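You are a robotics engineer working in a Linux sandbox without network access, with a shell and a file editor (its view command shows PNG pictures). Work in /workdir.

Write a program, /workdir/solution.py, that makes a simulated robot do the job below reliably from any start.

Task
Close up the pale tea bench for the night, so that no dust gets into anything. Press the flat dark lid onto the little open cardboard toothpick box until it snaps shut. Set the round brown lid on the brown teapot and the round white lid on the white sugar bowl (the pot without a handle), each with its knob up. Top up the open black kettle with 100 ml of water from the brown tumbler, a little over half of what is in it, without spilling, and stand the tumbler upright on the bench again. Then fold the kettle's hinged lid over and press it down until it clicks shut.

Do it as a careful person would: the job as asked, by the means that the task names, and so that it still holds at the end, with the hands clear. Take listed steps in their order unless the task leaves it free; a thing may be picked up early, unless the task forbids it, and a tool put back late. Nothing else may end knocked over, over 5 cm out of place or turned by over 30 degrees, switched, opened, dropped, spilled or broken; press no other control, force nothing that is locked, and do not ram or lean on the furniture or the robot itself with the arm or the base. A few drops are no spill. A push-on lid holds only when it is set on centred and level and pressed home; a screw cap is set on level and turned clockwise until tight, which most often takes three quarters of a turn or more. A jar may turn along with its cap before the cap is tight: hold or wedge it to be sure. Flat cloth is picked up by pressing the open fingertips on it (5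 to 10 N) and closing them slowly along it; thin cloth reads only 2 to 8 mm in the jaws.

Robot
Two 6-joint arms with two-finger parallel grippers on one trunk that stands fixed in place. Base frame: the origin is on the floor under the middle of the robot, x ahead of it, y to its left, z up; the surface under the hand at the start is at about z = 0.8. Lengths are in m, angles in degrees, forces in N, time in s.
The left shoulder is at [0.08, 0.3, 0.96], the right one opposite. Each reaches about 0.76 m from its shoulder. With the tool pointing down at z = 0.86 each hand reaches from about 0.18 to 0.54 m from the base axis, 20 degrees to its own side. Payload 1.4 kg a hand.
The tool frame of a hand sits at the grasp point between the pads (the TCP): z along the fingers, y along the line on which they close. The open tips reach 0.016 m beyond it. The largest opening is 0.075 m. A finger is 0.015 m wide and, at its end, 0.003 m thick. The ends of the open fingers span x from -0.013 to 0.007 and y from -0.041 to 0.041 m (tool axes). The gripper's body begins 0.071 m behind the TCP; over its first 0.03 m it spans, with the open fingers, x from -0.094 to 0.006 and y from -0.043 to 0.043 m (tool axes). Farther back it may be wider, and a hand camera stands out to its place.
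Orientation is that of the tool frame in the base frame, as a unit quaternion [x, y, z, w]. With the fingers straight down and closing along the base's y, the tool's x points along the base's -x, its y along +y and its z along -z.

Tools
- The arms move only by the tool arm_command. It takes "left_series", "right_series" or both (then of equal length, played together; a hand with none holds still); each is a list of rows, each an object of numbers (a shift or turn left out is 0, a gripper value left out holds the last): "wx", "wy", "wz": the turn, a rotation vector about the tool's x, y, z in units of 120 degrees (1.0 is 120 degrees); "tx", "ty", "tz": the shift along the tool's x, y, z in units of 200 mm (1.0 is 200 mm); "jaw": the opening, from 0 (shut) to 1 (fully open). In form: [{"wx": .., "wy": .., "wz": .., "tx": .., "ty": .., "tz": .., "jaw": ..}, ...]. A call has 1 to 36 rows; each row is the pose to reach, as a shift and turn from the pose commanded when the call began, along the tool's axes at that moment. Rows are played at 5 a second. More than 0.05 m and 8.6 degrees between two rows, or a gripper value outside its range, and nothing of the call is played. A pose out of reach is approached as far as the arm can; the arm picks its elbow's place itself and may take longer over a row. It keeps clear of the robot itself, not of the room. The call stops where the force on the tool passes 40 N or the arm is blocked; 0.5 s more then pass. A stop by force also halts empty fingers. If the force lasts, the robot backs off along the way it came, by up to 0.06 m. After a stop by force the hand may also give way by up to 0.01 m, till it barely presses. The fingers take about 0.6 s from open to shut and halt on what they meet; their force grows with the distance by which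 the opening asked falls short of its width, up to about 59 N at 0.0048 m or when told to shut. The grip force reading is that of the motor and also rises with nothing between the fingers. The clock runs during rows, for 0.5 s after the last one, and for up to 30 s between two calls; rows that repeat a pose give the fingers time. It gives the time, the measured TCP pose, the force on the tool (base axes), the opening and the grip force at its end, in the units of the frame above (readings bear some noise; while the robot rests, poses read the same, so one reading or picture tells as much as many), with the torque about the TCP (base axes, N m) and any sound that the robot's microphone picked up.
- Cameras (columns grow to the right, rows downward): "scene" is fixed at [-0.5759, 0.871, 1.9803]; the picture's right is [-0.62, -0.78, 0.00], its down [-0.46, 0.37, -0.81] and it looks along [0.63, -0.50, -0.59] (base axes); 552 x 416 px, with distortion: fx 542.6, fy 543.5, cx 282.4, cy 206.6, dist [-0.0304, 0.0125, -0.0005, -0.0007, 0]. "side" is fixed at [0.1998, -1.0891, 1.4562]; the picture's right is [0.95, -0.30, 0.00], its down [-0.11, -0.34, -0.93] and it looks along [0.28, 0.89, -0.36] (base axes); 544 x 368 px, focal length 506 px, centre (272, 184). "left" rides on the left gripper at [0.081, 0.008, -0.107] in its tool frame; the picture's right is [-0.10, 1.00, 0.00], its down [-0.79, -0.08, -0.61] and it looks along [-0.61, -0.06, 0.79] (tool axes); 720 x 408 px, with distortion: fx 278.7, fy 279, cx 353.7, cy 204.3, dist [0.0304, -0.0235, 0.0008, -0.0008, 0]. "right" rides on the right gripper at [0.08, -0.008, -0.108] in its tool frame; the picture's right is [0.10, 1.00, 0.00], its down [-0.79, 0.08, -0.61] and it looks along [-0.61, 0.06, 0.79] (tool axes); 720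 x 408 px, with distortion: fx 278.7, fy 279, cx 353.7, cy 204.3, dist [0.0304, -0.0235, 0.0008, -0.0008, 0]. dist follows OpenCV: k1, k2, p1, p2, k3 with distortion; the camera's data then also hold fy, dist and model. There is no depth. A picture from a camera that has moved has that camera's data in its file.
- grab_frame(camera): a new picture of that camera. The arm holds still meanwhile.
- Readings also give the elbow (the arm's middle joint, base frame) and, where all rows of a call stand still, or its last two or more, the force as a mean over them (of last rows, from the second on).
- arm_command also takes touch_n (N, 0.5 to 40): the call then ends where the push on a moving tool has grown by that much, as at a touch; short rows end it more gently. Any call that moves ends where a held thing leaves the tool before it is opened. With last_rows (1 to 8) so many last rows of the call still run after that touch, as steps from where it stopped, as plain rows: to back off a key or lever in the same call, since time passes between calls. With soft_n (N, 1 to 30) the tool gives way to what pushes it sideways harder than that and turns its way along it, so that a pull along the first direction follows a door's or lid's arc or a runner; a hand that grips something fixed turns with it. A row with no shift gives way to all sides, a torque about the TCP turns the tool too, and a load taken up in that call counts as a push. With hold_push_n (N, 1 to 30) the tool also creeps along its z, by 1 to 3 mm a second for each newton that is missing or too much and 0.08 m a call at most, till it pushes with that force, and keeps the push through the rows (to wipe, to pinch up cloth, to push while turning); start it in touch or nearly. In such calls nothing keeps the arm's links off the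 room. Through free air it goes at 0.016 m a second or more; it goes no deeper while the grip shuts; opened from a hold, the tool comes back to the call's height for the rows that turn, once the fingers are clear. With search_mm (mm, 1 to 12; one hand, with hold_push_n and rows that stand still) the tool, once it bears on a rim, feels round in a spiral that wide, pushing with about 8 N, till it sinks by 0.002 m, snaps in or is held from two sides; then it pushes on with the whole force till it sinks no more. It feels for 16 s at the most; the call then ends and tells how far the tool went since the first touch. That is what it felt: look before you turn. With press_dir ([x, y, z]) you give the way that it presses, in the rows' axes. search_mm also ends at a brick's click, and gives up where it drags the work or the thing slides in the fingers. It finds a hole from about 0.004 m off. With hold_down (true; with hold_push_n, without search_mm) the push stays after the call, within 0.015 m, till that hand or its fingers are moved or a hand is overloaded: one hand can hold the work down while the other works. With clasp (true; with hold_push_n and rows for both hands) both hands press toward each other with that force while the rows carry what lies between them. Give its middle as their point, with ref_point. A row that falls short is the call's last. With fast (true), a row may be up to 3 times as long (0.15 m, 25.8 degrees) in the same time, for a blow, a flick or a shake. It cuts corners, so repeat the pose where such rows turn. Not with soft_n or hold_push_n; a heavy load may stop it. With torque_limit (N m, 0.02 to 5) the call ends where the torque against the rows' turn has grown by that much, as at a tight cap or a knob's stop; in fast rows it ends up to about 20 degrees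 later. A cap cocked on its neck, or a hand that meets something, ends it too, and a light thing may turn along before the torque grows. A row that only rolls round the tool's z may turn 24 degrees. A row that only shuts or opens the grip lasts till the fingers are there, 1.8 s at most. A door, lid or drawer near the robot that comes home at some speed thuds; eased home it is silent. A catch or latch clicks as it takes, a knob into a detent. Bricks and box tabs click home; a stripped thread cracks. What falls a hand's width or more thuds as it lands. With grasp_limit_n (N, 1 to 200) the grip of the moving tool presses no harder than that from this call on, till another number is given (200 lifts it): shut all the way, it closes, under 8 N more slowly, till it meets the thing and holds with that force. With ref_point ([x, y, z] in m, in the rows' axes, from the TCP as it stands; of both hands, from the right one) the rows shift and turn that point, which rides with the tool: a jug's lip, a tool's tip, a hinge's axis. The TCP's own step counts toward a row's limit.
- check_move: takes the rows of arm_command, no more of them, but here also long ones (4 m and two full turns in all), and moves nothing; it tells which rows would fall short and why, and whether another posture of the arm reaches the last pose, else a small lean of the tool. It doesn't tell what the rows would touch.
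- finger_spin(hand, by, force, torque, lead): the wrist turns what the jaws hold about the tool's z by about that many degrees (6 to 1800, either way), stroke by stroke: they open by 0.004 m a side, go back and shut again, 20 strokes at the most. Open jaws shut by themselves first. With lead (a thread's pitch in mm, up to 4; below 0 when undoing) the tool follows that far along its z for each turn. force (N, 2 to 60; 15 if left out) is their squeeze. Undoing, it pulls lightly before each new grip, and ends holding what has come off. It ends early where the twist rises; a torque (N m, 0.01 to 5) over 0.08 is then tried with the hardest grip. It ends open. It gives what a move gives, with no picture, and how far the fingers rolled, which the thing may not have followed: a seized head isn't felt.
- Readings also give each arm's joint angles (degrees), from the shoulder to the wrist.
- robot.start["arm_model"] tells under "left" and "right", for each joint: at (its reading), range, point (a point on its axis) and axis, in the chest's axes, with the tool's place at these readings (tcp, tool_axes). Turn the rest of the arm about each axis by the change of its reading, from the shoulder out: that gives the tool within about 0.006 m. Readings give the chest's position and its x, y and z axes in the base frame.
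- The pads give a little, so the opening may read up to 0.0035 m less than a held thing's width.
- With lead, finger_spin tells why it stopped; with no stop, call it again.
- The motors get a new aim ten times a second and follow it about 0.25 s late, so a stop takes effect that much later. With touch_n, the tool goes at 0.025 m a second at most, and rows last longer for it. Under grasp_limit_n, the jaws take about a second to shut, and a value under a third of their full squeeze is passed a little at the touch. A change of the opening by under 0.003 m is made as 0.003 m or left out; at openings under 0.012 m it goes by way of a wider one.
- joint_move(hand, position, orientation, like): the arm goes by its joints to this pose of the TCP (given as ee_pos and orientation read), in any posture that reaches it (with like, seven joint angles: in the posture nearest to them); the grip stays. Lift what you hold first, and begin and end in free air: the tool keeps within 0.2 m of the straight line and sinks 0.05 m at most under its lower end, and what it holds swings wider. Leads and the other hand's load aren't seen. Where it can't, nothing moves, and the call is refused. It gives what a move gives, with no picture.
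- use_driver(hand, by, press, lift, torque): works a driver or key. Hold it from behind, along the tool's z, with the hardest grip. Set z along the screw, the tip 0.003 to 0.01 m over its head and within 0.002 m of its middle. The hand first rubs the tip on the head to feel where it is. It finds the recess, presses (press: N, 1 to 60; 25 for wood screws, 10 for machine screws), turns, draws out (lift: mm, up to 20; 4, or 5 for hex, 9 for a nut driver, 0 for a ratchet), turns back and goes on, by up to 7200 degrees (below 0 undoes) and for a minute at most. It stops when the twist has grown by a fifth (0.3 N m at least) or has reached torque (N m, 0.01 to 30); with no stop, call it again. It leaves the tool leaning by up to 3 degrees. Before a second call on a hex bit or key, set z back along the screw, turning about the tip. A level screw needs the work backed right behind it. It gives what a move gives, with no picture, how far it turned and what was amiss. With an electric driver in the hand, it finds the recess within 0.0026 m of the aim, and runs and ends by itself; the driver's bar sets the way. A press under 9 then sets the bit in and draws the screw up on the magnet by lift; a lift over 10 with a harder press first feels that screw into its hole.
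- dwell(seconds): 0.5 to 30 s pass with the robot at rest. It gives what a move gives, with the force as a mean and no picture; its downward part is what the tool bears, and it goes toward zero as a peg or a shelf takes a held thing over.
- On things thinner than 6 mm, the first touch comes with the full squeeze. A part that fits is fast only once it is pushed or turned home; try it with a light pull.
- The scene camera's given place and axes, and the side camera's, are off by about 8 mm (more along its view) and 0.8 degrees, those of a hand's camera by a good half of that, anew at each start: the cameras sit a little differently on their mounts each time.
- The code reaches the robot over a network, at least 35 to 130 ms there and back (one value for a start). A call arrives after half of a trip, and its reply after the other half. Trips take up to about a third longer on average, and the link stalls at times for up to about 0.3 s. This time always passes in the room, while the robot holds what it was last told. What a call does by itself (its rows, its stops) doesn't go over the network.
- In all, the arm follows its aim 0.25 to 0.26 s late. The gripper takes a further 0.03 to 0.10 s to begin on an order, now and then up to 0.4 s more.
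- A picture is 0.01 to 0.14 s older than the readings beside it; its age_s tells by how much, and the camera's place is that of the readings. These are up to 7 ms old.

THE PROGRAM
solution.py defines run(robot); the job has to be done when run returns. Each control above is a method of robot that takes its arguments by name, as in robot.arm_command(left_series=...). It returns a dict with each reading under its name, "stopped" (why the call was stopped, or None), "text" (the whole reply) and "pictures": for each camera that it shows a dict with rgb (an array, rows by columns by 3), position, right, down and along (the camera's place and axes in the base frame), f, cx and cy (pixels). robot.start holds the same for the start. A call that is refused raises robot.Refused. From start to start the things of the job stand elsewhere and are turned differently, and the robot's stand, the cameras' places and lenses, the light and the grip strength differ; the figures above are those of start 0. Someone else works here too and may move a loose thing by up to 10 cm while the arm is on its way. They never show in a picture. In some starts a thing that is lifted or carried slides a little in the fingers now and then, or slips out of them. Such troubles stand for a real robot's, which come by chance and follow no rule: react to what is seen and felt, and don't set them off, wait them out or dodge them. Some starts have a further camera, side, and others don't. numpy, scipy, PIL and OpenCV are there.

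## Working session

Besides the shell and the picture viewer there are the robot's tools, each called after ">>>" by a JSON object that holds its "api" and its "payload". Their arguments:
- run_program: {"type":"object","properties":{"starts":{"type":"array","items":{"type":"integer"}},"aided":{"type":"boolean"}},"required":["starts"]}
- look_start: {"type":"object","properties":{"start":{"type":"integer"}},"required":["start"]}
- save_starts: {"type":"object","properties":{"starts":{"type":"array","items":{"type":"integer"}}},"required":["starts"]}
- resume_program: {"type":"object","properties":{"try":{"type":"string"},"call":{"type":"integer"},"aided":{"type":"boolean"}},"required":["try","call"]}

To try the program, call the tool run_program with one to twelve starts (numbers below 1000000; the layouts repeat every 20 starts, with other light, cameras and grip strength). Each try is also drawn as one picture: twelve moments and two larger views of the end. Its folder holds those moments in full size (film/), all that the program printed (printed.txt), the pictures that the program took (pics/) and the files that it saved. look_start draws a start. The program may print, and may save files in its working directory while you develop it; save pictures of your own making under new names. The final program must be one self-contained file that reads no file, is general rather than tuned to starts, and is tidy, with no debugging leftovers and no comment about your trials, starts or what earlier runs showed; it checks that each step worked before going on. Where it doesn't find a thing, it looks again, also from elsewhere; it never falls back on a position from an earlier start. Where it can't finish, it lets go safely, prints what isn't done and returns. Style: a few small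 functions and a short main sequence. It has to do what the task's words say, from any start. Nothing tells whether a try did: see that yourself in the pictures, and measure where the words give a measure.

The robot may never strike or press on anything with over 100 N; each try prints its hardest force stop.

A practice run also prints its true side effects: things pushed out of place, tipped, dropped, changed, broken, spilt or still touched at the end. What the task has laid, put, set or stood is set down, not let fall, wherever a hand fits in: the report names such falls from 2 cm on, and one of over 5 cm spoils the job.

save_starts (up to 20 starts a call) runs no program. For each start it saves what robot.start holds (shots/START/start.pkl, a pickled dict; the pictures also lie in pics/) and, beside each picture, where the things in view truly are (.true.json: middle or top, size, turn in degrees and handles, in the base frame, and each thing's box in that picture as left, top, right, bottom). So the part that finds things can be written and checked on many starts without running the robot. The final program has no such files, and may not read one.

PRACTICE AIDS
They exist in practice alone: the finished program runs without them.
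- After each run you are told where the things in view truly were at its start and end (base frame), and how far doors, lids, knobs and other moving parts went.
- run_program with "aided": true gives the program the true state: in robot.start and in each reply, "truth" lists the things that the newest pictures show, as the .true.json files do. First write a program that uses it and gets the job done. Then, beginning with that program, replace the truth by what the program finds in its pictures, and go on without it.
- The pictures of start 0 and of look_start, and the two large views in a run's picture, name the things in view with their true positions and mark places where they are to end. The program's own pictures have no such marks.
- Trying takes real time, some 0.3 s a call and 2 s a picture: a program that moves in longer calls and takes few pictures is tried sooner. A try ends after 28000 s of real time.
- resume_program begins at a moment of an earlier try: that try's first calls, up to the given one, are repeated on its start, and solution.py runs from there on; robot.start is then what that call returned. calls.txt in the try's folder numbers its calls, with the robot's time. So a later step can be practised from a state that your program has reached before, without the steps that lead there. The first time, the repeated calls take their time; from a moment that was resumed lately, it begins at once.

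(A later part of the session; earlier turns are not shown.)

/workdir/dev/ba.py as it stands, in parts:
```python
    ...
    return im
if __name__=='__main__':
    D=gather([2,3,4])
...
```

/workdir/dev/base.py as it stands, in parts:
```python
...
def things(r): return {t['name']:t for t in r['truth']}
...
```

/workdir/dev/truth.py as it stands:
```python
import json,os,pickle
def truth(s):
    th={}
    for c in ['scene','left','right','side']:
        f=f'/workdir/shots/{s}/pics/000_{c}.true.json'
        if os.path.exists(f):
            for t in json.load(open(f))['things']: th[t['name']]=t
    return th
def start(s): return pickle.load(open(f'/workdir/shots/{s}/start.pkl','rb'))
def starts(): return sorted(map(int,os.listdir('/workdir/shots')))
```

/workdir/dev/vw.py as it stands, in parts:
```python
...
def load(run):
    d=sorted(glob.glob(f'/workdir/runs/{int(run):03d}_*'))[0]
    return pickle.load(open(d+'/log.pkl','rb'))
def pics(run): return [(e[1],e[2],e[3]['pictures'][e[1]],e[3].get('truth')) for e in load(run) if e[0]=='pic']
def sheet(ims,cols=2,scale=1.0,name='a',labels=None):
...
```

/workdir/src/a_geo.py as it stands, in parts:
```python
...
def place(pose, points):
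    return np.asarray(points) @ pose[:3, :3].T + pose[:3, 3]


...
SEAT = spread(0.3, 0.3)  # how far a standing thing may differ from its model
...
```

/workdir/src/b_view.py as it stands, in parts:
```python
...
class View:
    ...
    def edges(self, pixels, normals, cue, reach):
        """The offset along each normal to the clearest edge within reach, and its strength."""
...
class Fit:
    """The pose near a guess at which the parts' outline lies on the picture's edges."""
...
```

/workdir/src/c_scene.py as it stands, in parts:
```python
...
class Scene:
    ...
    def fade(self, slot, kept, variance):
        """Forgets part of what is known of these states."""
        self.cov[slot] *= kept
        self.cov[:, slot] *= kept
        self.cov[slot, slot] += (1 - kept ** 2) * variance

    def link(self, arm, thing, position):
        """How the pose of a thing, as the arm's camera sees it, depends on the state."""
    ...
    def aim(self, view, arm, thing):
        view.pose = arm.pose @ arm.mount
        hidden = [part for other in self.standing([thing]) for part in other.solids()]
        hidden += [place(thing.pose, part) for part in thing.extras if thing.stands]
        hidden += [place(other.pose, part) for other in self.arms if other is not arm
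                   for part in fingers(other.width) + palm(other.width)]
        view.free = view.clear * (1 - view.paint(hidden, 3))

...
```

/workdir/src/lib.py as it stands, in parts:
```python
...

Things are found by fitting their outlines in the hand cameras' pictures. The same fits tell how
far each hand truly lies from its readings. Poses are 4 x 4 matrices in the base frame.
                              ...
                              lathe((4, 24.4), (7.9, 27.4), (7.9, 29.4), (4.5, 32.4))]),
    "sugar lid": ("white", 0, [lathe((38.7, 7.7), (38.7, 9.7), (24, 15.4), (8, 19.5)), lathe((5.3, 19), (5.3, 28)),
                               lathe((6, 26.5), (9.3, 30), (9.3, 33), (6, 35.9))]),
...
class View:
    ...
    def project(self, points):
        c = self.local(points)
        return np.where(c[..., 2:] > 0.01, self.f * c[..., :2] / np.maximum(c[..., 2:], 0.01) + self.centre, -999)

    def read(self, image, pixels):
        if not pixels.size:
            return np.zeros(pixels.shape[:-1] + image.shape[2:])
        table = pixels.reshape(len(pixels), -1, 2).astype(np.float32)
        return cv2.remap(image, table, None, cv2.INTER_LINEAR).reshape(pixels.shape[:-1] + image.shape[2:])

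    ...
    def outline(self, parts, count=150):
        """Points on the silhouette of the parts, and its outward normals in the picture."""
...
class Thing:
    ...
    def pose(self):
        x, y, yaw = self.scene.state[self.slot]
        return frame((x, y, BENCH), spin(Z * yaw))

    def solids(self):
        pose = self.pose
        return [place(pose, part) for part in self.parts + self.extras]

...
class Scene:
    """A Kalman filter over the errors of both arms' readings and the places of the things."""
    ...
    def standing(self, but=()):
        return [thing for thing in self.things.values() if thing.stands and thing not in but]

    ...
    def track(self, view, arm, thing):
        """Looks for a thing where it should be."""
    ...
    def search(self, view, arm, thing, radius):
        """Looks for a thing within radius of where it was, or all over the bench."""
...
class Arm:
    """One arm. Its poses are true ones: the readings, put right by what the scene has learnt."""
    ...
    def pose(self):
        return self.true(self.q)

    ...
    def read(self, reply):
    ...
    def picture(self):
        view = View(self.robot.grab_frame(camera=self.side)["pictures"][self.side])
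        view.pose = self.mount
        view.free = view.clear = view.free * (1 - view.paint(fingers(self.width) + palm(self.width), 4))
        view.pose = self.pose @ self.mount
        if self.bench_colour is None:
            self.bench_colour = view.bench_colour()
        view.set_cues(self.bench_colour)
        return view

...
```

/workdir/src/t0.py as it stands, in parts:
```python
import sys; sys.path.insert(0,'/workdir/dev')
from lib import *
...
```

>>> {"api": "run_program", "payload": {"starts": [0,2,3,4,5,6,7,8,9,10], "aided": true}}

```text
start 0: the program ran to its end; ended at 32 s after 22 calls; force stops 0; side effects: none; picture: runs/006_start0/film.png
truly, at the start (base frame, m): empty toothpick box middle [0.433, 0.215, 0.81], turned -91.0 degrees; teapot lid middle [0.351, -0.04, 0.816], turned -91.0 degrees; brown teapot middle [0.592, -0.22, 0.847], turned -1.0 degrees; sugar bowl lid middle [0.344, 0.075, 0.818], turned -73.0 degrees; sugar bowl middle [0.651, -0.088, 0.832], turned 97.0 degrees; smoked tumbler middle [0.53, 0.33, 0.865], turned 90.0 degrees; kettle middle [0.59, 0.137, 0.914], turned -90.0 degrees; tea bench top [0.53, -0.1, 0.8], turned 90.0 degrees; kettle lid middle [0.591, 0.115, 1.072], turned to 82.0 degrees (shut 0.0, open 82.0); toothpick box lid middle [0.38, 0.23, 0.804], turned 90.0 degrees; white guest towel middle [0.424, 0.39, 0.812], its own corners [[0.478, 0.328, 0.803], [0.481, 0.333, 0.809], [0.503, 0.347, 0.807], [0.479, 0.326, 0.819]], 29% lying open; blue teacup middle [0.45, -0.5, 0.836], turned -140.0 degrees; kettle switch middle [0.493, 0.113, 0.838], turned to 0.0 degrees (shut 0.0, open 14.0); kettle base middle [0.59, 0.168, 0.811], turned -90.0 degrees; tea tray middle [0.49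, -0.59, 0.825], turned 90.0 degrees; towel warmer switch middle [0.538, 0.59, 0.834], turned to -7.0 degrees (shut -7.0, open 7.0)
truly, at the end (base frame, m): empty toothpick box middle [0.433, 0.215, 0.81], turned -91.0 degrees; teapot lid middle [0.351, -0.04, 0.816], turned -91.0 degrees; brown teapot middle [0.592, -0.22, 0.847], turned -1.0 degrees; sugar bowl lid middle [0.344, 0.075, 0.818], turned -73.0 degrees; sugar bowl middle [0.651, -0.088, 0.832], turned 97.0 degrees; smoked tumbler middle [0.53, 0.33, 0.865], turned 90.0 degrees; kettle middle [0.59, 0.137, 0.914], turned -90.0 degrees; tea bench top [0.53, -0.1, 0.8], turned 90.0 degrees; kettle lid middle [0.591, 0.115, 1.072], turned to 82.0 degrees (shut 0.0, open 82.0); toothpick box lid middle [0.38, 0.23, 0.804], turned 90.0 degrees; white guest towel middle [0.424, 0.39, 0.812], its own corners [[0.478, 0.328, 0.803], [0.481, 0.333, 0.809], [0.503, 0.347, 0.807], [0.479, 0.326, 0.819]], 29% lying open; blue teacup middle [0.45, -0.5, 0.836], turned -140.0 degrees; kettle switch middle [0.493, 0.113, 0.838], turned to 0.0 degrees (shut 0.0, open 14.0); kettle base middle [0.59, 0.168, 0.811], turned -90.0 degrees; tea tray middle [0.49, -0.59, 0.825], turned 90.0 degrees; towel warmer switch middle [0.538, 0.59, 0.834], turned to -7.0 degrees (shut -7.0, open 7.0)
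truly, parts that move: kettle lid turns from 0 (shut) to 82 (open) degrees: 82 at the start, 82 to 82 on the way, 82 at the end; kettle switch turns from 0 (shut) to 14 (open) degrees: 0 at the start, 0 to 0 on the way, 0 at the end; towel warmer switch turns from -7 (shut) to 7 (open) degrees: -7 at the start, -7 to -7 on the way, -7 at the end

start 2: the program ran to its end; ended at 32 s after 22 calls; force stops 0; side effects: none; picture: runs/006_start2/film.png
truly, at the start (base frame, m): empty toothpick box middle [0.408, 0.073, 0.81], turned 57.0 degrees; teapot lid middle [0.414, -0.223, 0.816], turned -40.0 degrees; brown teapot middle [0.562, -0.295, 0.847], turned 108.0 degrees; sugar bowl lid middle [0.408, -0.049, 0.818], turned 41.0 degrees; sugar bowl middle [0.702, -0.103, 0.832], turned 149.0 degrees; smoked tumbler middle [0.58, 0.28, 0.865], turned 90.0 degrees; kettle middle [0.64, 0.087, 0.914], turned -90.0 degrees; tea bench top [0.58, -0.15, 0.8], turned 90.0 degrees; kettle lid middle [0.641, 0.065, 1.072], turned to 82.0 degrees (shut 0.0, open 82.0); white guest towel middle [0.474, 0.34, 0.812], its own corners [[0.528, 0.278, 0.803], [0.531, 0.283, 0.809], [0.553, 0.297, 0.807], [0.529, 0.276, 0.819]], 29% lying open; toothpick box lid middle [0.43, 0.18, 0.804], turned 90.0 degrees; blue teacup middle [0.5, -0.55, 0.836], turned -140.0 degrees; kettle switch middle [0.543, 0.063, 0.838], turned to 0.0 degrees (shut 0.0, open 14.0); towel warmer switch middle [0.588, 0.54, 0.834], turned to -7.0 degrees (shut -7.0, open 7.0); kettle base middle [0.64, 0.118, 0.811], turned -90.0 degrees; tea tray middle [0.54, -0.64, 0.825], turned 90.0 degrees
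truly, at the end (base frame, m): empty toothpick box middle [0.408, 0.073, 0.81], turned 57.0 degrees; teapot lid middle [0.414, -0.223, 0.816], turned -40.0 degrees; brown teapot middle [0.562, -0.295, 0.847], turned 108.0 degrees; sugar bowl lid middle [0.408, -0.049, 0.818], turned 41.0 degrees; sugar bowl middle [0.702, -0.103, 0.832], turned 149.0 degrees; smoked tumbler middle [0.58, 0.28, 0.865], turned 90.0 degrees; kettle middle [0.64, 0.087, 0.914], turned -90.0 degrees; tea bench top [0.58, -0.15, 0.8], turned 90.0 degrees; kettle lid middle [0.641, 0.065, 1.072], turned to 82.0 degrees (shut 0.0, open 82.0); toothpick box lid middle [0.43, 0.18, 0.804], turned 90.0 degrees; white guest towel middle [0.474, 0.34, 0.812], its own corners [[0.528, 0.278, 0.803], [0.531, 0.283, 0.809], [0.553, 0.297, 0.807], [0.529, 0.276, 0.819]], 29% lying open; blue teacup middle [0.5, -0.55, 0.836], turned -140.0 degrees; kettle switch middle [0.543, 0.063, 0.838], turned to 0.0 degrees (shut 0.0, open 14.0); towel warmer switch middle [0.588, 0.54, 0.834], turned to -7.0 degrees (shut -7.0, open 7.0)
truly, parts that move: kettle lid turns from 0 (shut) to 82 (open) degrees: 82 at the start, 82 to 82 on the way, 82 at the end; kettle switch turns from 0 (shut) to 14 (open) degrees: 0 at the start, 0 to 0 on the way, 0 at the end; towel warmer switch turns from -7 (shut) to 7 (open) degrees: -7 at the start, -7 to -7 on the way, -7 at the end

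start 3: the program ran to its end; ended at 31 s after 22 calls; force stops 0; side effects: none; picture: runs/006_start3/film.png
truly, at the start (base frame, m): empty toothpick box middle [0.47, -0.017, 0.81], turned -122.0 degrees; teapot lid middle [0.482, -0.357, 0.816], turned -21.0 degrees; brown teapot middle [0.671, -0.33, 0.847], turned 21.0 degrees; sugar bowl lid middle [0.475, -0.146, 0.818], turned -66.0 degrees; sugar bowl middle [0.676, -0.146, 0.832], turned -154.0 degrees; smoked tumbler middle [0.63, 0.23, 0.865], turned 90.0 degrees; kettle middle [0.69, 0.037, 0.914], turned -90.0 degrees; tea bench top [0.63, -0.2, 0.8], turned 90.0 degrees; kettle lid middle [0.691, 0.015, 1.072], turned to 82.0 degrees (shut 0.0, open 82.0); white guest towel middle [0.524, 0.29, 0.812], its own corners [[0.578, 0.228, 0.803], [0.581, 0.233, 0.809], [0.603, 0.247, 0.807], [0.579, 0.226, 0.819]], 29% lying open; toothpick box lid middle [0.48, 0.13, 0.804], turned 90.0 degrees; blue teacup middle [0.55, -0.6, 0.836], turned -140.0 degrees; kettle switch middle [0.593, 0.013, 0.838], turned to 0.0 degrees (shut 0.0, open 14.0); kettle base middle [0.69, 0.068, 0.811], turned -90.0 degrees; towel chest top drawer middle [0.615, 0.56, 0.646], slid to 0.0 (shut 0.0, open 0.37); towel warmer door middle [0.637, 0.639, 0.999], turned to 0.0 degrees (shut 0.0, open 110.0)
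truly, at the end (base frame, m): empty toothpick box middle [0.47, -0.017, 0.81], turned -122.0 degrees; teapot lid middle [0.482, -0.357, 0.816], turned -21.0 degrees; brown teapot middle [0.671, -0.33, 0.847], turned 21.0 degrees; sugar bowl lid middle [0.475, -0.146, 0.818], turned -66.0 degrees; sugar bowl middle [0.676, -0.146, 0.832], turned -154.0 degrees; smoked tumbler middle [0.63, 0.23, 0.865], turned 90.0 degrees; kettle middle [0.69, 0.037, 0.914], turned -90.0 degrees; tea bench top [0.63, -0.2, 0.8], turned 90.0 degrees; kettle lid middle [0.691, 0.015, 1.072], turned to 82.0 degrees (shut 0.0, open 82.0); white guest towel middle [0.524, 0.29, 0.812], its own corners [[0.578, 0.228, 0.803], [0.581, 0.233, 0.809], [0.603, 0.247, 0.807], [0.579, 0.226, 0.819]], 29% lying open; toothpick box lid middle [0.48, 0.13, 0.804], turned 90.0 degrees
truly, parts that move: kettle lid turns from 0 (shut) to 82 (open) degrees: 82 at the start, 82 to 82 on the way, 82 at the end; kettle switch turns from 0 (shut) to 14 (open) degrees: 0 at the start, 0 to 0 on the way, 0 at the end; towel chest top drawer slides from 0 (shut) to 370 (open) mm: 0 at the start, 0 to 0 on the way, 0 at the end; towel warmer door turns from 0 (shut) to 110 (open) degrees: 0 at the start, 0 to 0 on the way, 0 at the end

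start 4: the program ran to its end; ended at 33 s after 22 calls; force stops 0; side effects: none; picture: runs/006_start4/film.png
truly, at the start (base frame, m): empty toothpick box middle [0.449, 0.226, 0.81], turned -134.0 degrees; teapot lid middle [0.353, -0.185, 0.816], turned 88.0 degrees; brown teapot middle [0.526, -0.181, 0.847], turned 11.0 degrees; sugar bowl lid middle [0.39, -0.014, 0.818], turned -153.0 degrees; sugar bowl middle [0.53, 0.03, 0.832], turned 90.0 degrees; smoked tumbler middle [0.53, 0.38, 0.865], turned 90.0 degrees; kettle middle [0.59, 0.187, 0.914], turned -90.0 degrees; tea bench top [0.53, -0.05, 0.8], turned 90.0 degrees; kettle lid middle [0.591, 0.165, 1.072], turned to 82.0 degrees (shut 0.0, open 82.0); toothpick box lid middle [0.38, 0.28, 0.804], turned 90.0 degrees; white guest towel middle [0.424, 0.44, 0.812], its own corners [[0.478, 0.378, 0.803], [0.481, 0.383, 0.809], [0.503, 0.397, 0.807], [0.479, 0.376, 0.819]], 29% lying open; blue teacup middle [0.45, -0.45, 0.836], turned -140.0 degrees; kettle switch middle [0.493, 0.163, 0.838], turned to 0.0 degrees (shut 0.0, open 14.0); kettle base middle [0.59, 0.218, 0.811], turned -90.0 degrees; tea tray middle [0.49, -0.54, 0.825], turned 90.0 degrees; teaspoon middle [0.56, -0.55, 0.816], turned 95.0 degrees
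truly, at the end (base frame, m): empty toothpick box middle [0.449, 0.226, 0.81], turned -134.0 degrees; teapot lid middle [0.353, -0.185, 0.816], turned 88.0 degrees; brown teapot middle [0.526, -0.181, 0.847], turned 11.0 degrees; sugar bowl lid middle [0.39, -0.014, 0.818], turned -153.0 degrees; sugar bowl middle [0.53, 0.03, 0.832], turned 90.0 degrees; smoked tumbler middle [0.53, 0.38, 0.865], turned 90.0 degrees; kettle middle [0.59, 0.187, 0.914], turned -90.0 degrees; tea bench top [0.53, -0.05, 0.8], turned 90.0 degrees; kettle lid middle [0.591, 0.165, 1.072], turned to 82.0 degrees (shut 0.0, open 82.0); toothpick box lid middle [0.38, 0.28, 0.804], turned 90.0 degrees; white guest towel middle [0.424, 0.44, 0.812], its own corners [[0.478, 0.378, 0.803], [0.481, 0.383, 0.809], [0.503, 0.397, 0.807], [0.479, 0.376, 0.819]], 29% lying open; blue teacup middle [0.45, -0.45, 0.836], turned -140.0 degrees; kettle switch middle [0.493, 0.163, 0.838], turned to 0.0 degrees (shut 0.0, open 14.0); tea tray middle [0.49, -0.54, 0.825], turned 90.0 degrees; kettle base middle [0.59, 0.218, 0.811], turned -90.0 degrees; white teacup middle [0.44, -0.64, 0.836], turned -120.0 degrees
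truly, parts that move: kettle lid turns from 0 (shut) to 82 (open) degrees: 82 at the start, 82 to 82 on the way, 82 at the end; kettle switch turns from 0 (shut) to 14 (open) degrees: 0 at the start, 0 to 0 on the way, 0 at the end

start 5: the program ran to its end; ended at 32 s after 22 calls; force stops 0; side effects: none; picture: runs/006_start5/film.png
truly, at the start (base frame, m): empty toothpick box middle [0.421, 0.052, 0.81], turned 134.0 degrees; teapot lid middle [0.4, -0.205, 0.816], turned -101.0 degrees; brown teapot middle [0.587, -0.277, 0.847], turned -155.0 degrees; sugar bowl lid middle [0.416, -0.056, 0.818], turned -46.0 degrees; sugar bowl middle [0.58, -0.07, 0.832], turned 90.0 degrees; smoked tumbler middle [0.58, 0.28, 0.865], turned 90.0 degrees; kettle middle [0.64, 0.087, 0.914], turned -90.0 degrees; kettle lid middle [0.641, 0.065, 1.072], turned to 82.0 degrees (shut 0.0, open 82.0); white guest towel middle [0.474, 0.34, 0.812], its own corners [[0.528, 0.278, 0.803], [0.531, 0.283, 0.809], [0.553, 0.297, 0.807], [0.529, 0.276, 0.819]], 29% lying open; toothpick box lid middle [0.43, 0.18, 0.804], turned 90.0 degrees; blue teacup middle [0.5, -0.55, 0.836], turned -140.0 degrees; kettle switch middle [0.543, 0.063, 0.838], turned to 0.0 degrees (shut 0.0, open 14.0); towel warmer switch middle [0.588, 0.54, 0.834], turned to -7.0 degrees (shut -7.0, open 7.0); kettle base middle [0.64, 0.118, 0.811], turned -90.0 degrees; tea tray middle [0.54, -0.64, 0.825], turned 90.0 degrees; teaspoon middle [0.61, -0.65, 0.816], turned 95.0 degrees
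truly, at the end (base frame, m): empty toothpick box middle [0.421, 0.052, 0.81], turned 134.0 degrees; teapot lid middle [0.4, -0.205, 0.816], turned -101.0 degrees; brown teapot middle [0.587, -0.277, 0.847], turned -155.0 degrees; sugar bowl lid middle [0.416, -0.056, 0.818], turned -46.0 degrees; sugar bowl middle [0.58, -0.07, 0.832], turned 90.0 degrees; smoked tumbler middle [0.58, 0.28, 0.865], turned 90.0 degrees; kettle middle [0.64, 0.087, 0.914], turned -90.0 degrees; tea bench top [0.58, -0.15, 0.8], turned 90.0 degrees; kettle lid middle [0.641, 0.065, 1.072], turned to 82.0 degrees (shut 0.0, open 82.0); toothpick box lid middle [0.43, 0.18, 0.804], turned 90.0 degrees; white guest towel middle [0.474, 0.34, 0.812], its own corners [[0.528, 0.278, 0.803], [0.531, 0.283, 0.809], [0.553, 0.297, 0.807], [0.529, 0.276, 0.819]], 29% lying open; blue teacup middle [0.5, -0.55, 0.836], turned -140.0 degrees; kettle switch middle [0.543, 0.063, 0.838], turned to 0.0 degrees (shut 0.0, open 14.0); towel warmer switch middle [0.588, 0.54, 0.834], turned to -7.0 degrees (shut -7.0, open 7.0)
truly, parts that move: kettle lid turns from 0 (shut) to 82 (open) degrees: 82 at the start, 82 to 82 on the way, 82 at the end; kettle switch turns from 0 (shut) to 14 (open) degrees: 0 at the start, 0 to 0 on the way, 0 at the end; towel warmer switch turns from -7 (shut) to 7 (open) degrees: -7 at the start, -7 to -7 on the way, -7 at the end; dial turns from 0 (shut) to 355 (open) degrees: 0 at the start, 0 to 0 on the way, 0 at the end

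start 6: the program ran to its end; ended at 32 s after 22 calls; force stops 0; side effects: none; picture: runs/006_start6/film.png
truly, at the start (base frame, m): empty toothpick box middle [0.464, 0.141, 0.81], turned 110.0 degrees; teapot lid middle [0.504, -0.13, 0.816], turned 112.0 degrees; brown teapot middle [0.653, -0.272, 0.847], turned -13.0 degrees; sugar bowl lid middle [0.46, 0.015, 0.818], turned 53.0 degrees; sugar bowl middle [0.7, -0.071, 0.832], turned -81.0 degrees; smoked tumbler middle [0.63, 0.33, 0.865], turned 90.0 degrees; kettle middle [0.69, 0.137, 0.914], turned -90.0 degrees; tea bench top [0.63, -0.1, 0.8], turned 90.0 degrees; kettle lid middle [0.691, 0.115, 1.072], turned to 82.0 degrees (shut 0.0, open 82.0); toothpick box lid middle [0.48, 0.23, 0.804], turned 90.0 degrees; white guest towel middle [0.524, 0.39, 0.812], its own corners [[0.578, 0.328, 0.803], [0.581, 0.333, 0.809], [0.603, 0.347, 0.807], [0.579, 0.326, 0.819]], 29% lying open; blue teacup middle [0.55, -0.5, 0.836], turned -140.0 degrees; kettle switch middle [0.593, 0.113, 0.838], turned to 0.0 degrees (shut 0.0, open 14.0); kettle base middle [0.69, 0.168, 0.811], turned -90.0 degrees; tea tray middle [0.59, -0.59, 0.825], turned 90.0 degrees; towel warmer switch middle [0.638, 0.59, 0.834], turned to -7.0 degrees (shut -7.0, open 7.0)
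truly, at the end (base frame, m): empty toothpick box middle [0.464, 0.141, 0.81], turned 110.0 degrees; teapot lid middle [0.504, -0.13, 0.816], turned 112.0 degrees; brown teapot middle [0.653, -0.272, 0.847], turned -13.0 degrees; sugar bowl lid middle [0.46, 0.015, 0.818], turned 53.0 degrees; sugar bowl middle [0.7, -0.071, 0.832], turned -81.0 degrees; smoked tumbler middle [0.63, 0.33, 0.865], turned 90.0 degrees; kettle middle [0.69, 0.137, 0.914], turned -90.0 degrees; tea bench top [0.63, -0.1, 0.8], turned 90.0 degrees; kettle lid middle [0.691, 0.115, 1.072], turned to 82.0 degrees (shut 0.0, open 82.0); toothpick box lid middle [0.48, 0.23, 0.804], turned 90.0 degrees; white guest towel middle [0.524, 0.39, 0.812], its own corners [[0.578, 0.328, 0.803], [0.581, 0.333, 0.809], [0.603, 0.347, 0.807], [0.579, 0.326, 0.819]], 29% lying open; blue teacup middle [0.55, -0.5, 0.836], turned -140.0 degrees; kettle switch middle [0.593, 0.113, 0.838], turned to 0.0 degrees (shut 0.0, open 14.0)
truly, parts that move: kettle lid turns from 0 (shut) to 82 (open) degrees: 82 at the start, 82 to 82 on the way, 82 at the end; kettle switch turns from 0 (shut) to 14 (open) degrees: 0 at the start, 0 to 0 on the way, 0 at the end; towel warmer switch turns from -7 (shut) to 7 (open) degrees: -7 at the start, -7 to -7 on the way, -7 at the end

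start 7: the program ran to its end; ended at 31 s after 22 calls; force stops 0; side effects: none; picture: runs/006_start7/film.png
truly, at the start (base frame, m): empty toothpick box middle [0.355, 0.043, 0.81], turned -153.0 degrees; teapot lid middle [0.35, -0.208, 0.816], turned 177.0 degrees; brown teapot middle [0.536, -0.255, 0.847], turned -38.0 degrees; sugar bowl lid middle [0.341, -0.078, 0.818], turned 84.0 degrees; sugar bowl middle [0.53, -0.07, 0.832], turned 90.0 degrees; smoked tumbler middle [0.53, 0.28, 0.865], turned 90.0 degrees; kettle middle [0.59, 0.087, 0.914], turned -90.0 degrees; kettle lid middle [0.591, 0.065, 1.072], turned to 82.0 degrees (shut 0.0, open 82.0); white guest towel middle [0.424, 0.34, 0.812], its own corners [[0.478, 0.278, 0.803], [0.481, 0.283, 0.809], [0.503, 0.297, 0.807], [0.479, 0.276, 0.819]], 29% lying open; toothpick box lid middle [0.38, 0.18, 0.804], turned 90.0 degrees; blue teacup middle [0.45, -0.55, 0.836], turned -140.0 degrees; kettle switch middle [0.493, 0.063, 0.838], turned to 0.0 degrees (shut 0.0, open 14.0); kettle base middle [0.59, 0.118, 0.811], turned -90.0 degrees; towel warmer switch middle [0.538, 0.54, 0.834], turned to -7.0 degrees (shut -7.0, open 7.0); tea tray middle [0.49, -0.64, 0.825], turned 90.0 degrees; tea strainer middle [0.76, -0.4, 0.824], turned 98.0 degrees
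truly, at the end (base frame, m): empty toothpick box middle [0.355, 0.043, 0.81], turned -153.0 degrees; teapot lid middle [0.35, -0.208, 0.816], turned 177.0 degrees; brown teapot middle [0.536, -0.255, 0.847], turned -38.0 degrees; sugar bowl lid middle [0.341, -0.078, 0.818], turned 84.0 degrees; sugar bowl middle [0.53, -0.07, 0.832], turned 90.0 degrees; smoked tumbler middle [0.53, 0.28, 0.865], turned 90.0 degrees; kettle middle [0.59, 0.087, 0.914], turned -90.0 degrees; tea bench top [0.53, -0.15, 0.8], turned 90.0 degrees; kettle lid middle [0.591, 0.065, 1.072], turned to 82.0 degrees (shut 0.0, open 82.0); white guest towel middle [0.424, 0.34, 0.812], its own corners [[0.478, 0.278, 0.803], [0.481, 0.283, 0.809], [0.503, 0.297, 0.807], [0.479, 0.276, 0.819]], 29% lying open; toothpick box lid middle [0.38, 0.18, 0.804], turned 90.0 degrees; blue teacup middle [0.45, -0.55, 0.836], turned -140.0 degrees; kettle switch middle [0.493, 0.063, 0.838], turned to 0.0 degrees (shut 0.0, open 14.0); towel warmer switch middle [0.538, 0.54, 0.834], turned to -7.0 degrees (shut -7.0, open 7.0); kettle base middle [0.59, 0.118, 0.811], turned -90.0 degrees
truly, parts that move: kettle lid turns from 0 (shut) to 82 (open) degrees: 82 at the start, 82 to 82 on the way, 82 at the end; kettle switch turns from 0 (shut) to 14 (open) degrees: 0 at the start, 0 to 0 on the way, 0 at the end; towel warmer switch turns from -7 (shut) to 7 (open) degrees: -7 at the start, -7 to -7 on the way, -7 at the end; dial turns from 0 (shut) to 355 (open) degrees: 0 at the start, 0 to 0 on the way, 0 at the end

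start 8: the program ran to its end; ended at 31 s after 22 calls; force stops 0; side effects: none; picture: runs/006_start8/film.png
truly, at the start (base frame, m): empty toothpick box middle [0.366, 0.134, 0.81], turned 55.0 degrees; teapot lid middle [0.439, -0.142, 0.816], turned 4.0 degrees; brown teapot middle [0.417, -0.281, 0.847], turned 163.0 degrees; sugar bowl lid middle [0.376, 0.024, 0.818], turned 70.0 degrees; sugar bowl middle [0.617, -0.053, 0.832], turned 69.0 degrees; smoked tumbler middle [0.48, 0.33, 0.865], turned 90.0 degrees; kettle middle [0.54, 0.137, 0.914], turned -90.0 degrees; tea bench top [0.48, -0.1, 0.8], turned 90.0 degrees; kettle lid middle [0.541, 0.115, 1.072], turned to 82.0 degrees (shut 0.0, open 82.0); toothpick box lid middle [0.33, 0.23, 0.804], turned 90.0 degrees; white guest towel middle [0.374, 0.39, 0.812], its own corners [[0.428, 0.328, 0.803], [0.431, 0.333, 0.809], [0.453, 0.347, 0.807], [0.429, 0.326, 0.819]], 29% lying open; blue teacup middle [0.4, -0.5, 0.836], turned -140.0 degrees; kettle switch middle [0.443, 0.113, 0.838], turned to 0.0 degrees (shut 0.0, open 14.0); kettle base middle [0.54, 0.168, 0.811], turned -90.0 degrees; tea tray middle [0.44, -0.59, 0.825], turned 90.0 degrees; towel warmer switch middle [0.488, 0.59, 0.834], turned to -7.0 degrees (shut -7.0, open 7.0)
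truly, at the end (base frame, m): empty toothpick box middle [0.366, 0.134, 0.81], turned 55.0 degrees; teapot lid middle [0.439, -0.142, 0.816], turned 4.0 degrees; brown teapot middle [0.417, -0.281, 0.847], turned 163.0 degrees; sugar bowl lid middle [0.376, 0.024, 0.818], turned 70.0 degrees; sugar bowl middle [0.617, -0.053, 0.832], turned 69.0 degrees; smoked tumbler middle [0.48, 0.33, 0.865], turned 90.0 degrees; kettle middle [0.54, 0.137, 0.914], turned -90.0 degrees; tea bench top [0.48, -0.1, 0.8], turned 90.0 degrees; kettle lid middle [0.541, 0.115, 1.072], turned to 82.0 degrees (shut 0.0, open 82.0); toothpick box lid middle [0.33, 0.23, 0.804], turned 90.0 degrees; white guest towel middle [0.374, 0.39, 0.812], its own corners [[0.428, 0.328, 0.803], [0.431, 0.333, 0.809], [0.453, 0.347, 0.807], [0.429, 0.326, 0.819]], 29% lying open; blue teacup middle [0.4, -0.5, 0.836], turned -140.0 degrees; kettle switch middle [0.443, 0.113, 0.838], turned to 0.0 degrees (shut 0.0, open 14.0); kettle base middle [0.54, 0.168, 0.811], turned -90.0 degrees; tea tray middle [0.44, -0.59, 0.825], turned 90.0 degrees; teaspoon middle [0.51, -0.6, 0.816], turned 95.0 degrees
truly, parts that move: kettle lid turns from 0 (shut) to 82 (open) degrees: 82 at the start, 82 to 82 on the way, 82 at the end; kettle switch turns from 0 (shut) to 14 (open) degrees: 0 at the start, 0 to 0 on the way, 0 at the end; towel warmer switch turns from -7 (shut) to 7 (open) degrees: -7 at the start, -7 to -7 on the way, -7 at the end

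start 9: the program ran to its end; ended at 32 s after 22 calls; force stops 0; side effects: none; picture: runs/006_start9/film.png
truly, at the start (base frame, m): empty toothpick box middle [0.384, 0.052, 0.81], turned -66.0 degrees; teapot lid middle [0.418, -0.354, 0.816], turned 138.0 degrees; brown teapot middle [0.61, -0.285, 0.847], turned -14.0 degrees; sugar bowl lid middle [0.431, -0.068, 0.818], turned 84.0 degrees; sugar bowl middle [0.579, -0.141, 0.832], turned 6.0 degrees; smoked tumbler middle [0.58, 0.23, 0.865], turned 90.0 degrees; kettle middle [0.64, 0.037, 0.914], turned -90.0 degrees; tea bench top [0.58, -0.2, 0.8], turned 90.0 degrees; kettle lid middle [0.641, 0.015, 1.072], turned to 82.0 degrees (shut 0.0, open 82.0); white guest towel middle [0.474, 0.29, 0.812], its own corners [[0.528, 0.228, 0.803], [0.531, 0.233, 0.809], [0.553, 0.247, 0.807], [0.529, 0.226, 0.819]], 29% lying open; toothpick box lid middle [0.43, 0.13, 0.804], turned 90.0 degrees; towel warmer switch middle [0.588, 0.49, 0.834], turned to -7.0 degrees (shut -7.0, open 7.0); blue teacup middle [0.5, -0.6, 0.836], turned -140.0 degrees; kettle switch middle [0.543, 0.013, 0.838], turned to 0.0 degrees (shut 0.0, open 14.0); kettle base middle [0.64, 0.068, 0.811], turned -90.0 degrees; towel chest top drawer middle [0.565, 0.56, 0.646], slid to 0.0 (shut 0.0, open 0.37)
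truly, at the end (base frame, m): empty toothpick box middle [0.384, 0.052, 0.81], turned -66.0 degrees; teapot lid middle [0.418, -0.354, 0.816], turned 138.0 degrees; brown teapot middle [0.61, -0.285, 0.847], turned -14.0 degrees; sugar bowl lid middle [0.431, -0.068, 0.818], turned 84.0 degrees; sugar bowl middle [0.579, -0.141, 0.832], turned 6.0 degrees; smoked tumbler middle [0.58, 0.23, 0.865], turned 90.0 degrees; kettle middle [0.64, 0.037, 0.914], turned -90.0 degrees; tea bench top [0.58, -0.2, 0.8], turned 90.0 degrees; kettle lid middle [0.641, 0.015, 1.072], turned to 82.0 degrees (shut 0.0, open 82.0); white guest towel middle [0.474, 0.29, 0.812], its own corners [[0.528, 0.228, 0.803], [0.531, 0.233, 0.809], [0.553, 0.247, 0.807], [0.529, 0.226, 0.819]], 29% lying open; toothpick box lid middle [0.43, 0.13, 0.804], turned 90.0 degrees; towel warmer switch middle [0.588, 0.49, 0.834], turned to -7.0 degrees (shut -7.0, open 7.0); blue teacup middle [0.5, -0.6, 0.836], turned -140.0 degrees; kettle switch middle [0.543, 0.013, 0.838], turned to 0.0 degrees (shut 0.0, open 14.0)
truly, parts that move: kettle lid turns from 0 (shut) to 82 (open) degrees: 82 at the start, 82 to 82 on the way, 82 at the end; towel warmer switch turns from -7 (shut) to 7 (open) degrees: -7 at the start, -7 to -7 on the way, -7 at the end; kettle switch turns from 0 (shut) to 14 (open) degrees: 0 at the start, 0 to 0 on the way, 0 at the end; towel chest top drawer slides from 0 (shut) to 370 (open) mm: 0 at the start, 0 to 0 on the way, 0 at the end; towel warmer door turns from 0 (shut) to 110 (open) degrees: 0 at the start, 0 to 0 on the way, 0 at the end

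start 10: the program ran to its end; ended at 32 s after 22 calls; force stops 0; side effects: none; picture: runs/006_start10/film.png
truly, at the start (base frame, m): empty toothpick box middle [0.519, 0.035, 0.81], turned 163.0 degrees; teapot lid middle [0.462, -0.27, 0.816], turned -160.0 degrees; brown teapot middle [0.65, -0.346, 0.847], turned -168.0 degrees; sugar bowl lid middle [0.471, -0.097, 0.818], turned -84.0 degrees; sugar bowl middle [0.63, -0.12, 0.832], turned 90.0 degrees; smoked tumbler middle [0.63, 0.23, 0.865], turned 90.0 degrees; kettle middle [0.69, 0.037, 0.914], turned -90.0 degrees; tea bench top [0.63, -0.2, 0.8], turned 90.0 degrees; kettle lid middle [0.691, 0.015, 1.072], turned to 82.0 degrees (shut 0.0, open 82.0); white guest towel middle [0.524, 0.29, 0.812], its own corners [[0.578, 0.228, 0.803], [0.581, 0.233, 0.809], [0.603, 0.247, 0.807], [0.579, 0.226, 0.819]], 29% lying open; toothpick box lid middle [0.48, 0.13, 0.804], turned 90.0 degrees; blue teacup middle [0.55, -0.6, 0.836], turned -140.0 degrees; kettle switch middle [0.593, 0.013, 0.838], turned to 0.0 degrees (shut 0.0, open 14.0); kettle base middle [0.69, 0.068, 0.811], turned -90.0 degrees; towel chest top drawer middle [0.615, 0.56, 0.646], slid to 0.0 (shut 0.0, open 0.37); towel warmer door middle [0.637, 0.639, 0.999], turned to 0.0 degrees (shut 0.0, open 110.0)
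truly, at the end (base frame, m): empty toothpick box middle [0.519, 0.035, 0.81], turned 163.0 degrees; teapot lid middle [0.462, -0.27, 0.816], turned -160.0 degrees; brown teapot middle [0.65, -0.346, 0.847], turned -168.0 degrees; sugar bowl lid middle [0.471, -0.097, 0.818], turned -84.0 degrees; sugar bowl middle [0.63, -0.12, 0.832], turned 90.0 degrees; smoked tumbler middle [0.63, 0.23, 0.865], turned 90.0 degrees; kettle middle [0.69, 0.037, 0.914], turned -90.0 degrees; tea bench top [0.63, -0.2, 0.8], turned 90.0 degrees; kettle lid middle [0.691, 0.015, 1.072], turned to 82.0 degrees (shut 0.0, open 82.0); white guest towel middle [0.524, 0.29, 0.812], its own corners [[0.578, 0.228, 0.803], [0.581, 0.233, 0.809], [0.603, 0.247, 0.807], [0.579, 0.226, 0.819]], 29% lying open; toothpick box lid middle [0.48, 0.13, 0.804], turned 90.0 degrees
truly, parts that move: kettle lid turns from 0 (shut) to 82 (open) degrees: 82 at the start, 82 to 82 on the way, 82 at the end; kettle switch turns from 0 (shut) to 14 (open) degrees: 0 at the start, 0 to 0 on the way, 0 at the end; towel chest top drawer slides from 0 (shut) to 370 (open) mm: 0 at the start, 0 to 0 on the way, 0 at the end; towel warmer door turns from 0 (shut) to 110 (open) degrees: 0 at the start, 0 to 0 on the way, 0 at the end
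```

```bash
cd /workdir/src; cat > dv.py <<'EOF'
import sys,glob,pickle,time; sys.path.insert(0,'/workdir/dev')
from lib import *
from vw import sheet,plot
np.set_printoptions(precision=1,suppress=True,linewidth=200)
NAMES={'kettle':'kettle base','teapot':'brown teapot','tumbler':'smoked tumbler','teapot lid':'teapot lid','sugar lid':'sugar bowl lid','sugar bowl':'sugar bowl','box lid':'toothpick box lid','box':'empty toothpick box'}
MD=np.r_[[1000]*3,[57.3]*3]
def folder(run,s=None): return sorted(glob.glob(f'/workdir/runs/{int(run):03d}_start{"*" if s is None else s}'))
def load(run,s=None): return pickle.load(open(folder(run,s)[0]+'/log.pkl','rb'))
def runstarts(run): return sorted(int(d.split('start')[1]) for d in folder(run))
def decode(r): return {**r,'pictures':{c:{**p,'rgb':cv2.imdecode(p['rgb'],1)} for c,p in r['pictures'].items()}}
class Fake:
    def __init__(s,st): s.start=st
    def grab_frame(s,camera): return decode(s.frame)
def replay(L):
    "yields (scene, arm, truth) at each picture; arm.picture() gives it"
    r=Fake(L[0][2]); sc=Scene(); arms={s:Arm(r,sc,s) for s in('left','right')}; T={t['name']:t for t in r.start.get('truth',[])}
    for name,kw,q in L[1:]:
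        if name=='mark': continue
        for t in q.get('truth',[]) or []: T[t['name']]=t
        if name=='grab_frame':
            if kw['camera'] in arms: r.frame=q; yield sc,arms[kw['camera']],T
        elif 'left_ee_pos' in q:
            for a in arms.values(): a.read(q)
def dots(im,uv,col):
    for u,v in uv:
        if abs(u)<900 and abs(v)<900: cv2.circle(im,(int(u*16),int(v*16)),12,col,-1,cv2.LINE_AA,4)
def show(v,sc=None,parts=(),gamma=.7):
    im=(255*(np.clip(v.rgb,0,255)/255.)**gamma).astype(np.uint8)
    for P in ([t.solids() for t in sc.standing()] if sc else [])+list(parts): dots(im,v.project(v.outline(P,70)[0]),(0,255,0))
    return im
def terr(t,T):
    u=T.get(NAMES[t.name])
    if not u: return np.full(3,np.nan)
    c=np.array(u['centre'][:2]); 
    if t.name=='teapot': c=c+.003*np.array([np.cos(np.radians(u['yaw'])),np.sin(np.radians(u['yaw']))])
    dy=(np.degrees(t.scene.state[t.slot][2])-u['yaw']+t.period/2)%t.period-t.period/2 if t.period else 0
    return np.r_[(t.pose[:2,3]-c)*1000,dy]
EOF
cat > t1.py <<'EOF'
from dv import *
import truth
for s in map(int,sys.argv[1:]) if sys.argv[1:] else runstarts(6):
    t0=time.time(); ims=[]; T0=truth.truth(s); print('start',s)
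    for k,(sc,arm,T) in enumerate(replay(load(6,s))):
        v=arm.picture(); o=[]
        for t in sc.standing():
            f=sc.track(v,arm,t)
            if f: o.append(t.name[0]+t.name[-1])
        for t in sc.things.values():
            if not t.found:
                f=sc.search(v,arm,t,9)
                if f: o.append('NEW %s q%.2f sh%.2f st%.1f e%.0f'%(t.name,f.quality,f.shown,f.strain,norm(terr(t,T0)[:2])))
        v.pose=arm.pose@arm.mount; ims.append(show(v,sc))
        if sys.argv[1:]: print('  ',k,arm.side,*o)
    print('  ',round(time.time()-t0),'s',*[f'{t.name}{terr(t,T0).round().astype(int)}' if t.found else t.name+' MISSING' for t in sc.things.values()])
    sheet(ims,3,0.65)
EOF
python3 t1.py
```

```text
start 0
   8 s kettle[  2  -3 107] teapot[ 2 -5  1] tumbler MISSING teapot lid[ 2 -2  0] sugar lid[ 3 -1  0] sugar bowl[ 2 -4  0] box lid[ 5 -1  0] box[ 5 -2 -1]
start 2
   9 s kettle[  -3   -3 -127] teapot[-3 -6  1] tumbler MISSING teapot lid[-3 -5  0] sugar lid[-2 -3  0] sugar bowl[-1 -6  0] box lid[ 0 -2  0] box[-1 -2  0]
start 3
   11 s kettle[-4  2 71] teapot[ 1 -5 90] tumbler MISSING teapot lid[-3 -1  0] sugar lid[-2 -2  0] sugar bowl[-2  0  0] box lid[-2  1  0] box[-2 -1  0]
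start 4
   12 s kettle[ -4   3 -91] teapot[1 0 0] tumbler MISSING teapot lid[ 0 -2  0] sugar lid[-1 -1  0] sugar bowl[-1  0  0] box lid[-2  0  0] box[-1  0  1]
start 5
   22 s kettle[   0   -2 -113] teapot MISSING tumbler MISSING teapot lid[-2 -3  0] sugar lid[ 0 -3  0] sugar bowl[ 1 -4  0] box lid[ 2 -1  0] box[ 1 -2  0]
start 6
   10 s kettle[  0  -1 -68] teapot[ 0 -4  0] tumbler[-1 -2  0] teapot lid[-2 -2  0] sugar lid[ 0 -1  0] sugar bowl[ 0 -2  0] box lid[ 0 -1  0] box[ 0 -1  0]
start 7
   24 s kettle[ -4   2 108] teapot MISSING tumbler MISSING teapot lid[-1  0  0] sugar lid[-1  0  0] sugar bowl[0 1 0] box lid[-1  1  0] box[-1  0  0]
start 8
   24 s kettle[ 0 -3  1] teapot[ 1 -2  0] tumbler[ 2 -1  0] teapot lid[ 0 -2  0] sugar lid[ 1 -1  0] sugar bowl[ 1 -2  0] box lid[2 0 0] box[ 2 -1  0]
start 9
   31 s kettle[ 0 -3  0] teapot MISSING tumbler MISSING teapot lid[ 0 -3  0] sugar lid[ 1 -2  0] sugar bowl[ 1 -2  0] box lid[ 0 -1  0] box[ 1 -2  0]
start 10
   10 s kettle[  -4    2 -131] teapot[  0  -6 104] tumbler[-3  1  0] teapot lid[-3 -2  0] sugar lid[-2 -1  0] sugar bowl[-1 -1  0] box lid[-2  0  0] box[-2  0  0]
```

```bash
cd /workdir/src; python3 t1.py 5
```

```text
start 5
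   0 left NEW teapot lid q0.88 sh1.00 st1.1 e25 NEW sugar lid q0.97 sh1.00 st0.2 e16 NEW box lid q1.00 sh1.00 st0.9 e8 NEW box q0.95 sh1.00 st0.8 e10
   1 left sd bd bx NEW sugar bowl q0.82 sh1.00 st1.2 e6
   2 left td sd sl bd bx NEW kettle q0.81 sh0.83 st0.4 e6
   3 left ke td sd bd bx
   4 right td sd bd bx
   5 right td sd bd bx
   6 right td sd sl bd bx
   7 right td sd bd
   24 s kettle[   0   -2 -113] teapot MISSING tumbler MISSING teapot lid[-2 -3  0] sugar lid[ 0 -3  0] sugar bowl[ 1 -4  0] box lid[ 2 -1  0] box[ 1 -2  0]
```

View /workdir/view/a.png

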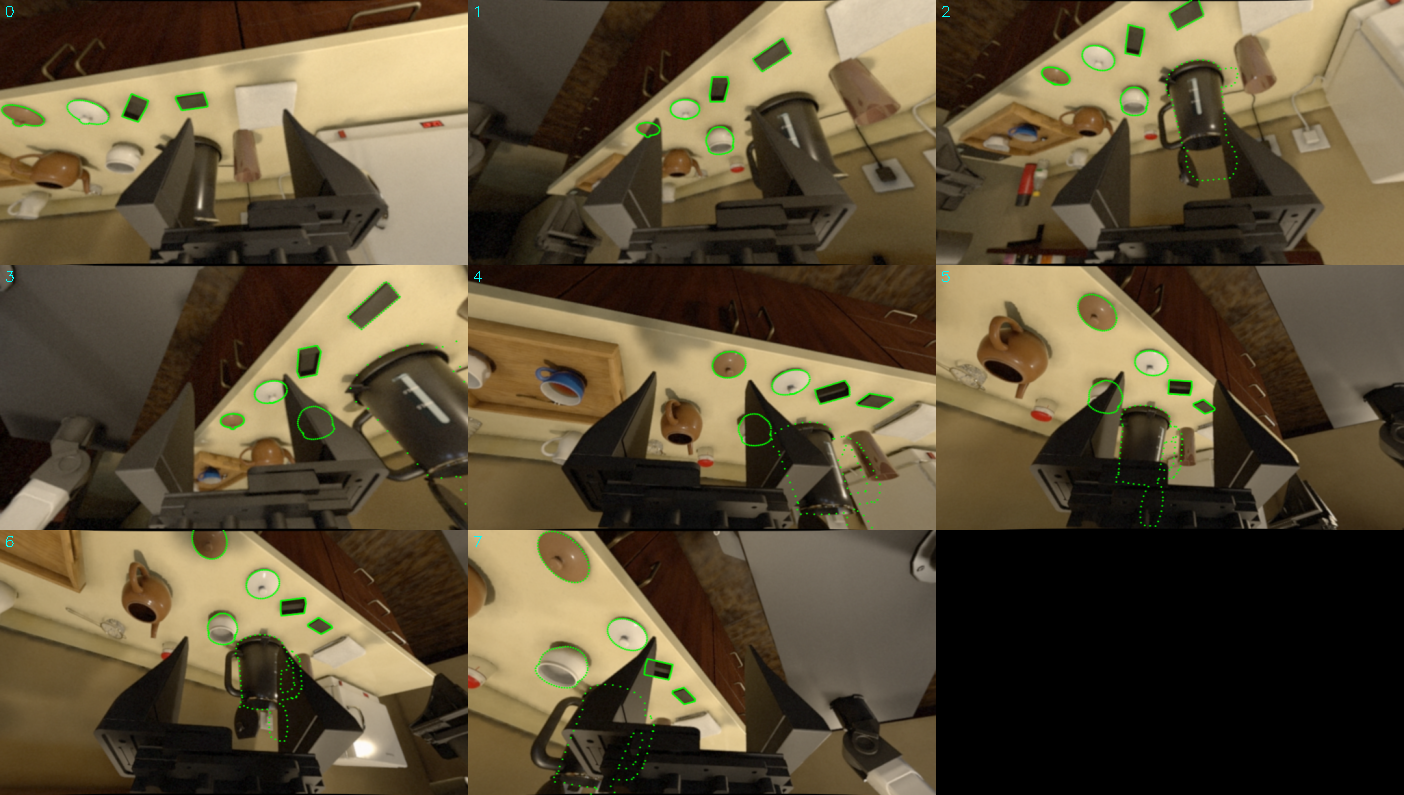

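```bash
cd /workdir/src; cat > t2.py <<'EOF'
from dv import *
import truth
def setall(sc,T0,sig=.002):
    for t in sc.things.values():
        u=T0[NAMES[t.name]]; y=np.radians(u['yaw']); c=np.array(u['centre'][:2])+(t.name=='teapot')*.003*np.array([np.cos(y),np.sin(y)])
        sc.state[t.slot]=[*c,y]; sc.fade(t.slot,0,np.array([sig,sig,.02 if t.period else 1e-3])**2); t.found=t.stands=True
def crop(v,t,fit,S=200):
    P=[place(fit.pose,p) for p in t.parts]; X,N=v.outline(P); uv=v.project(X); free=v.read(v.free,uv)>.99
    off,st=v.edges(uv,N,t.cue,3); c=(uv.max(0)+uv.min(0))/2; k=S/(np.ptp(uv,axis=0).max()+16)
    M=np.array([[k,0,S/2-k*c[0]],[0,k,S/2-k*c[1]]]); im=cv2.warpAffine(show(v),M,(S,S),flags=cv2.INTER_CUBIC); q=(uv-c)*k+S/2
    dots(im,q[free&(st>.12)&(abs(off)<1.2)],(0,255,0)); dots(im,q[free&(st<=.12)],(255,0,0)); dots(im,q[free&(st>.12)&(abs(off)>=1.2)],(0,100,255)); return im
if __name__=='__main__':
  ims=[];lab=[]; name=sys.argv[1]
  for s in (0,2,3,5,7,9):
    T0=truth.truth(s)
    for k,(sc,arm,T) in enumerate(replay(load(6,s))):
        if k==0: setall(sc,T0)
        v=arm.picture()
        for n in('teapot lid','box lid','box','sugar lid','sugar bowl'): sc.track(v,arm,sc.things[n])
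        t=sc.things[name]; sc.aim(v,arm,t); link=sc.link(arm,t,t.pose[:3,3]); f=Fit(v,t.parts,t.cue,t.pose,link@sc.cov@link.T+SEAT)
        if f.shown>.7: ims.append(crop(v,t,f)); lab.append('%d.%d q%.2f st%.1f'%(s,k,f.quality,f.strain))
  sheet(ims[:21],7,1,labels=lab,name=sys.argv[2])
EOF
python3 t2.py teapot a; python3 t2.py tumbler b
```

```text
(no output)
```

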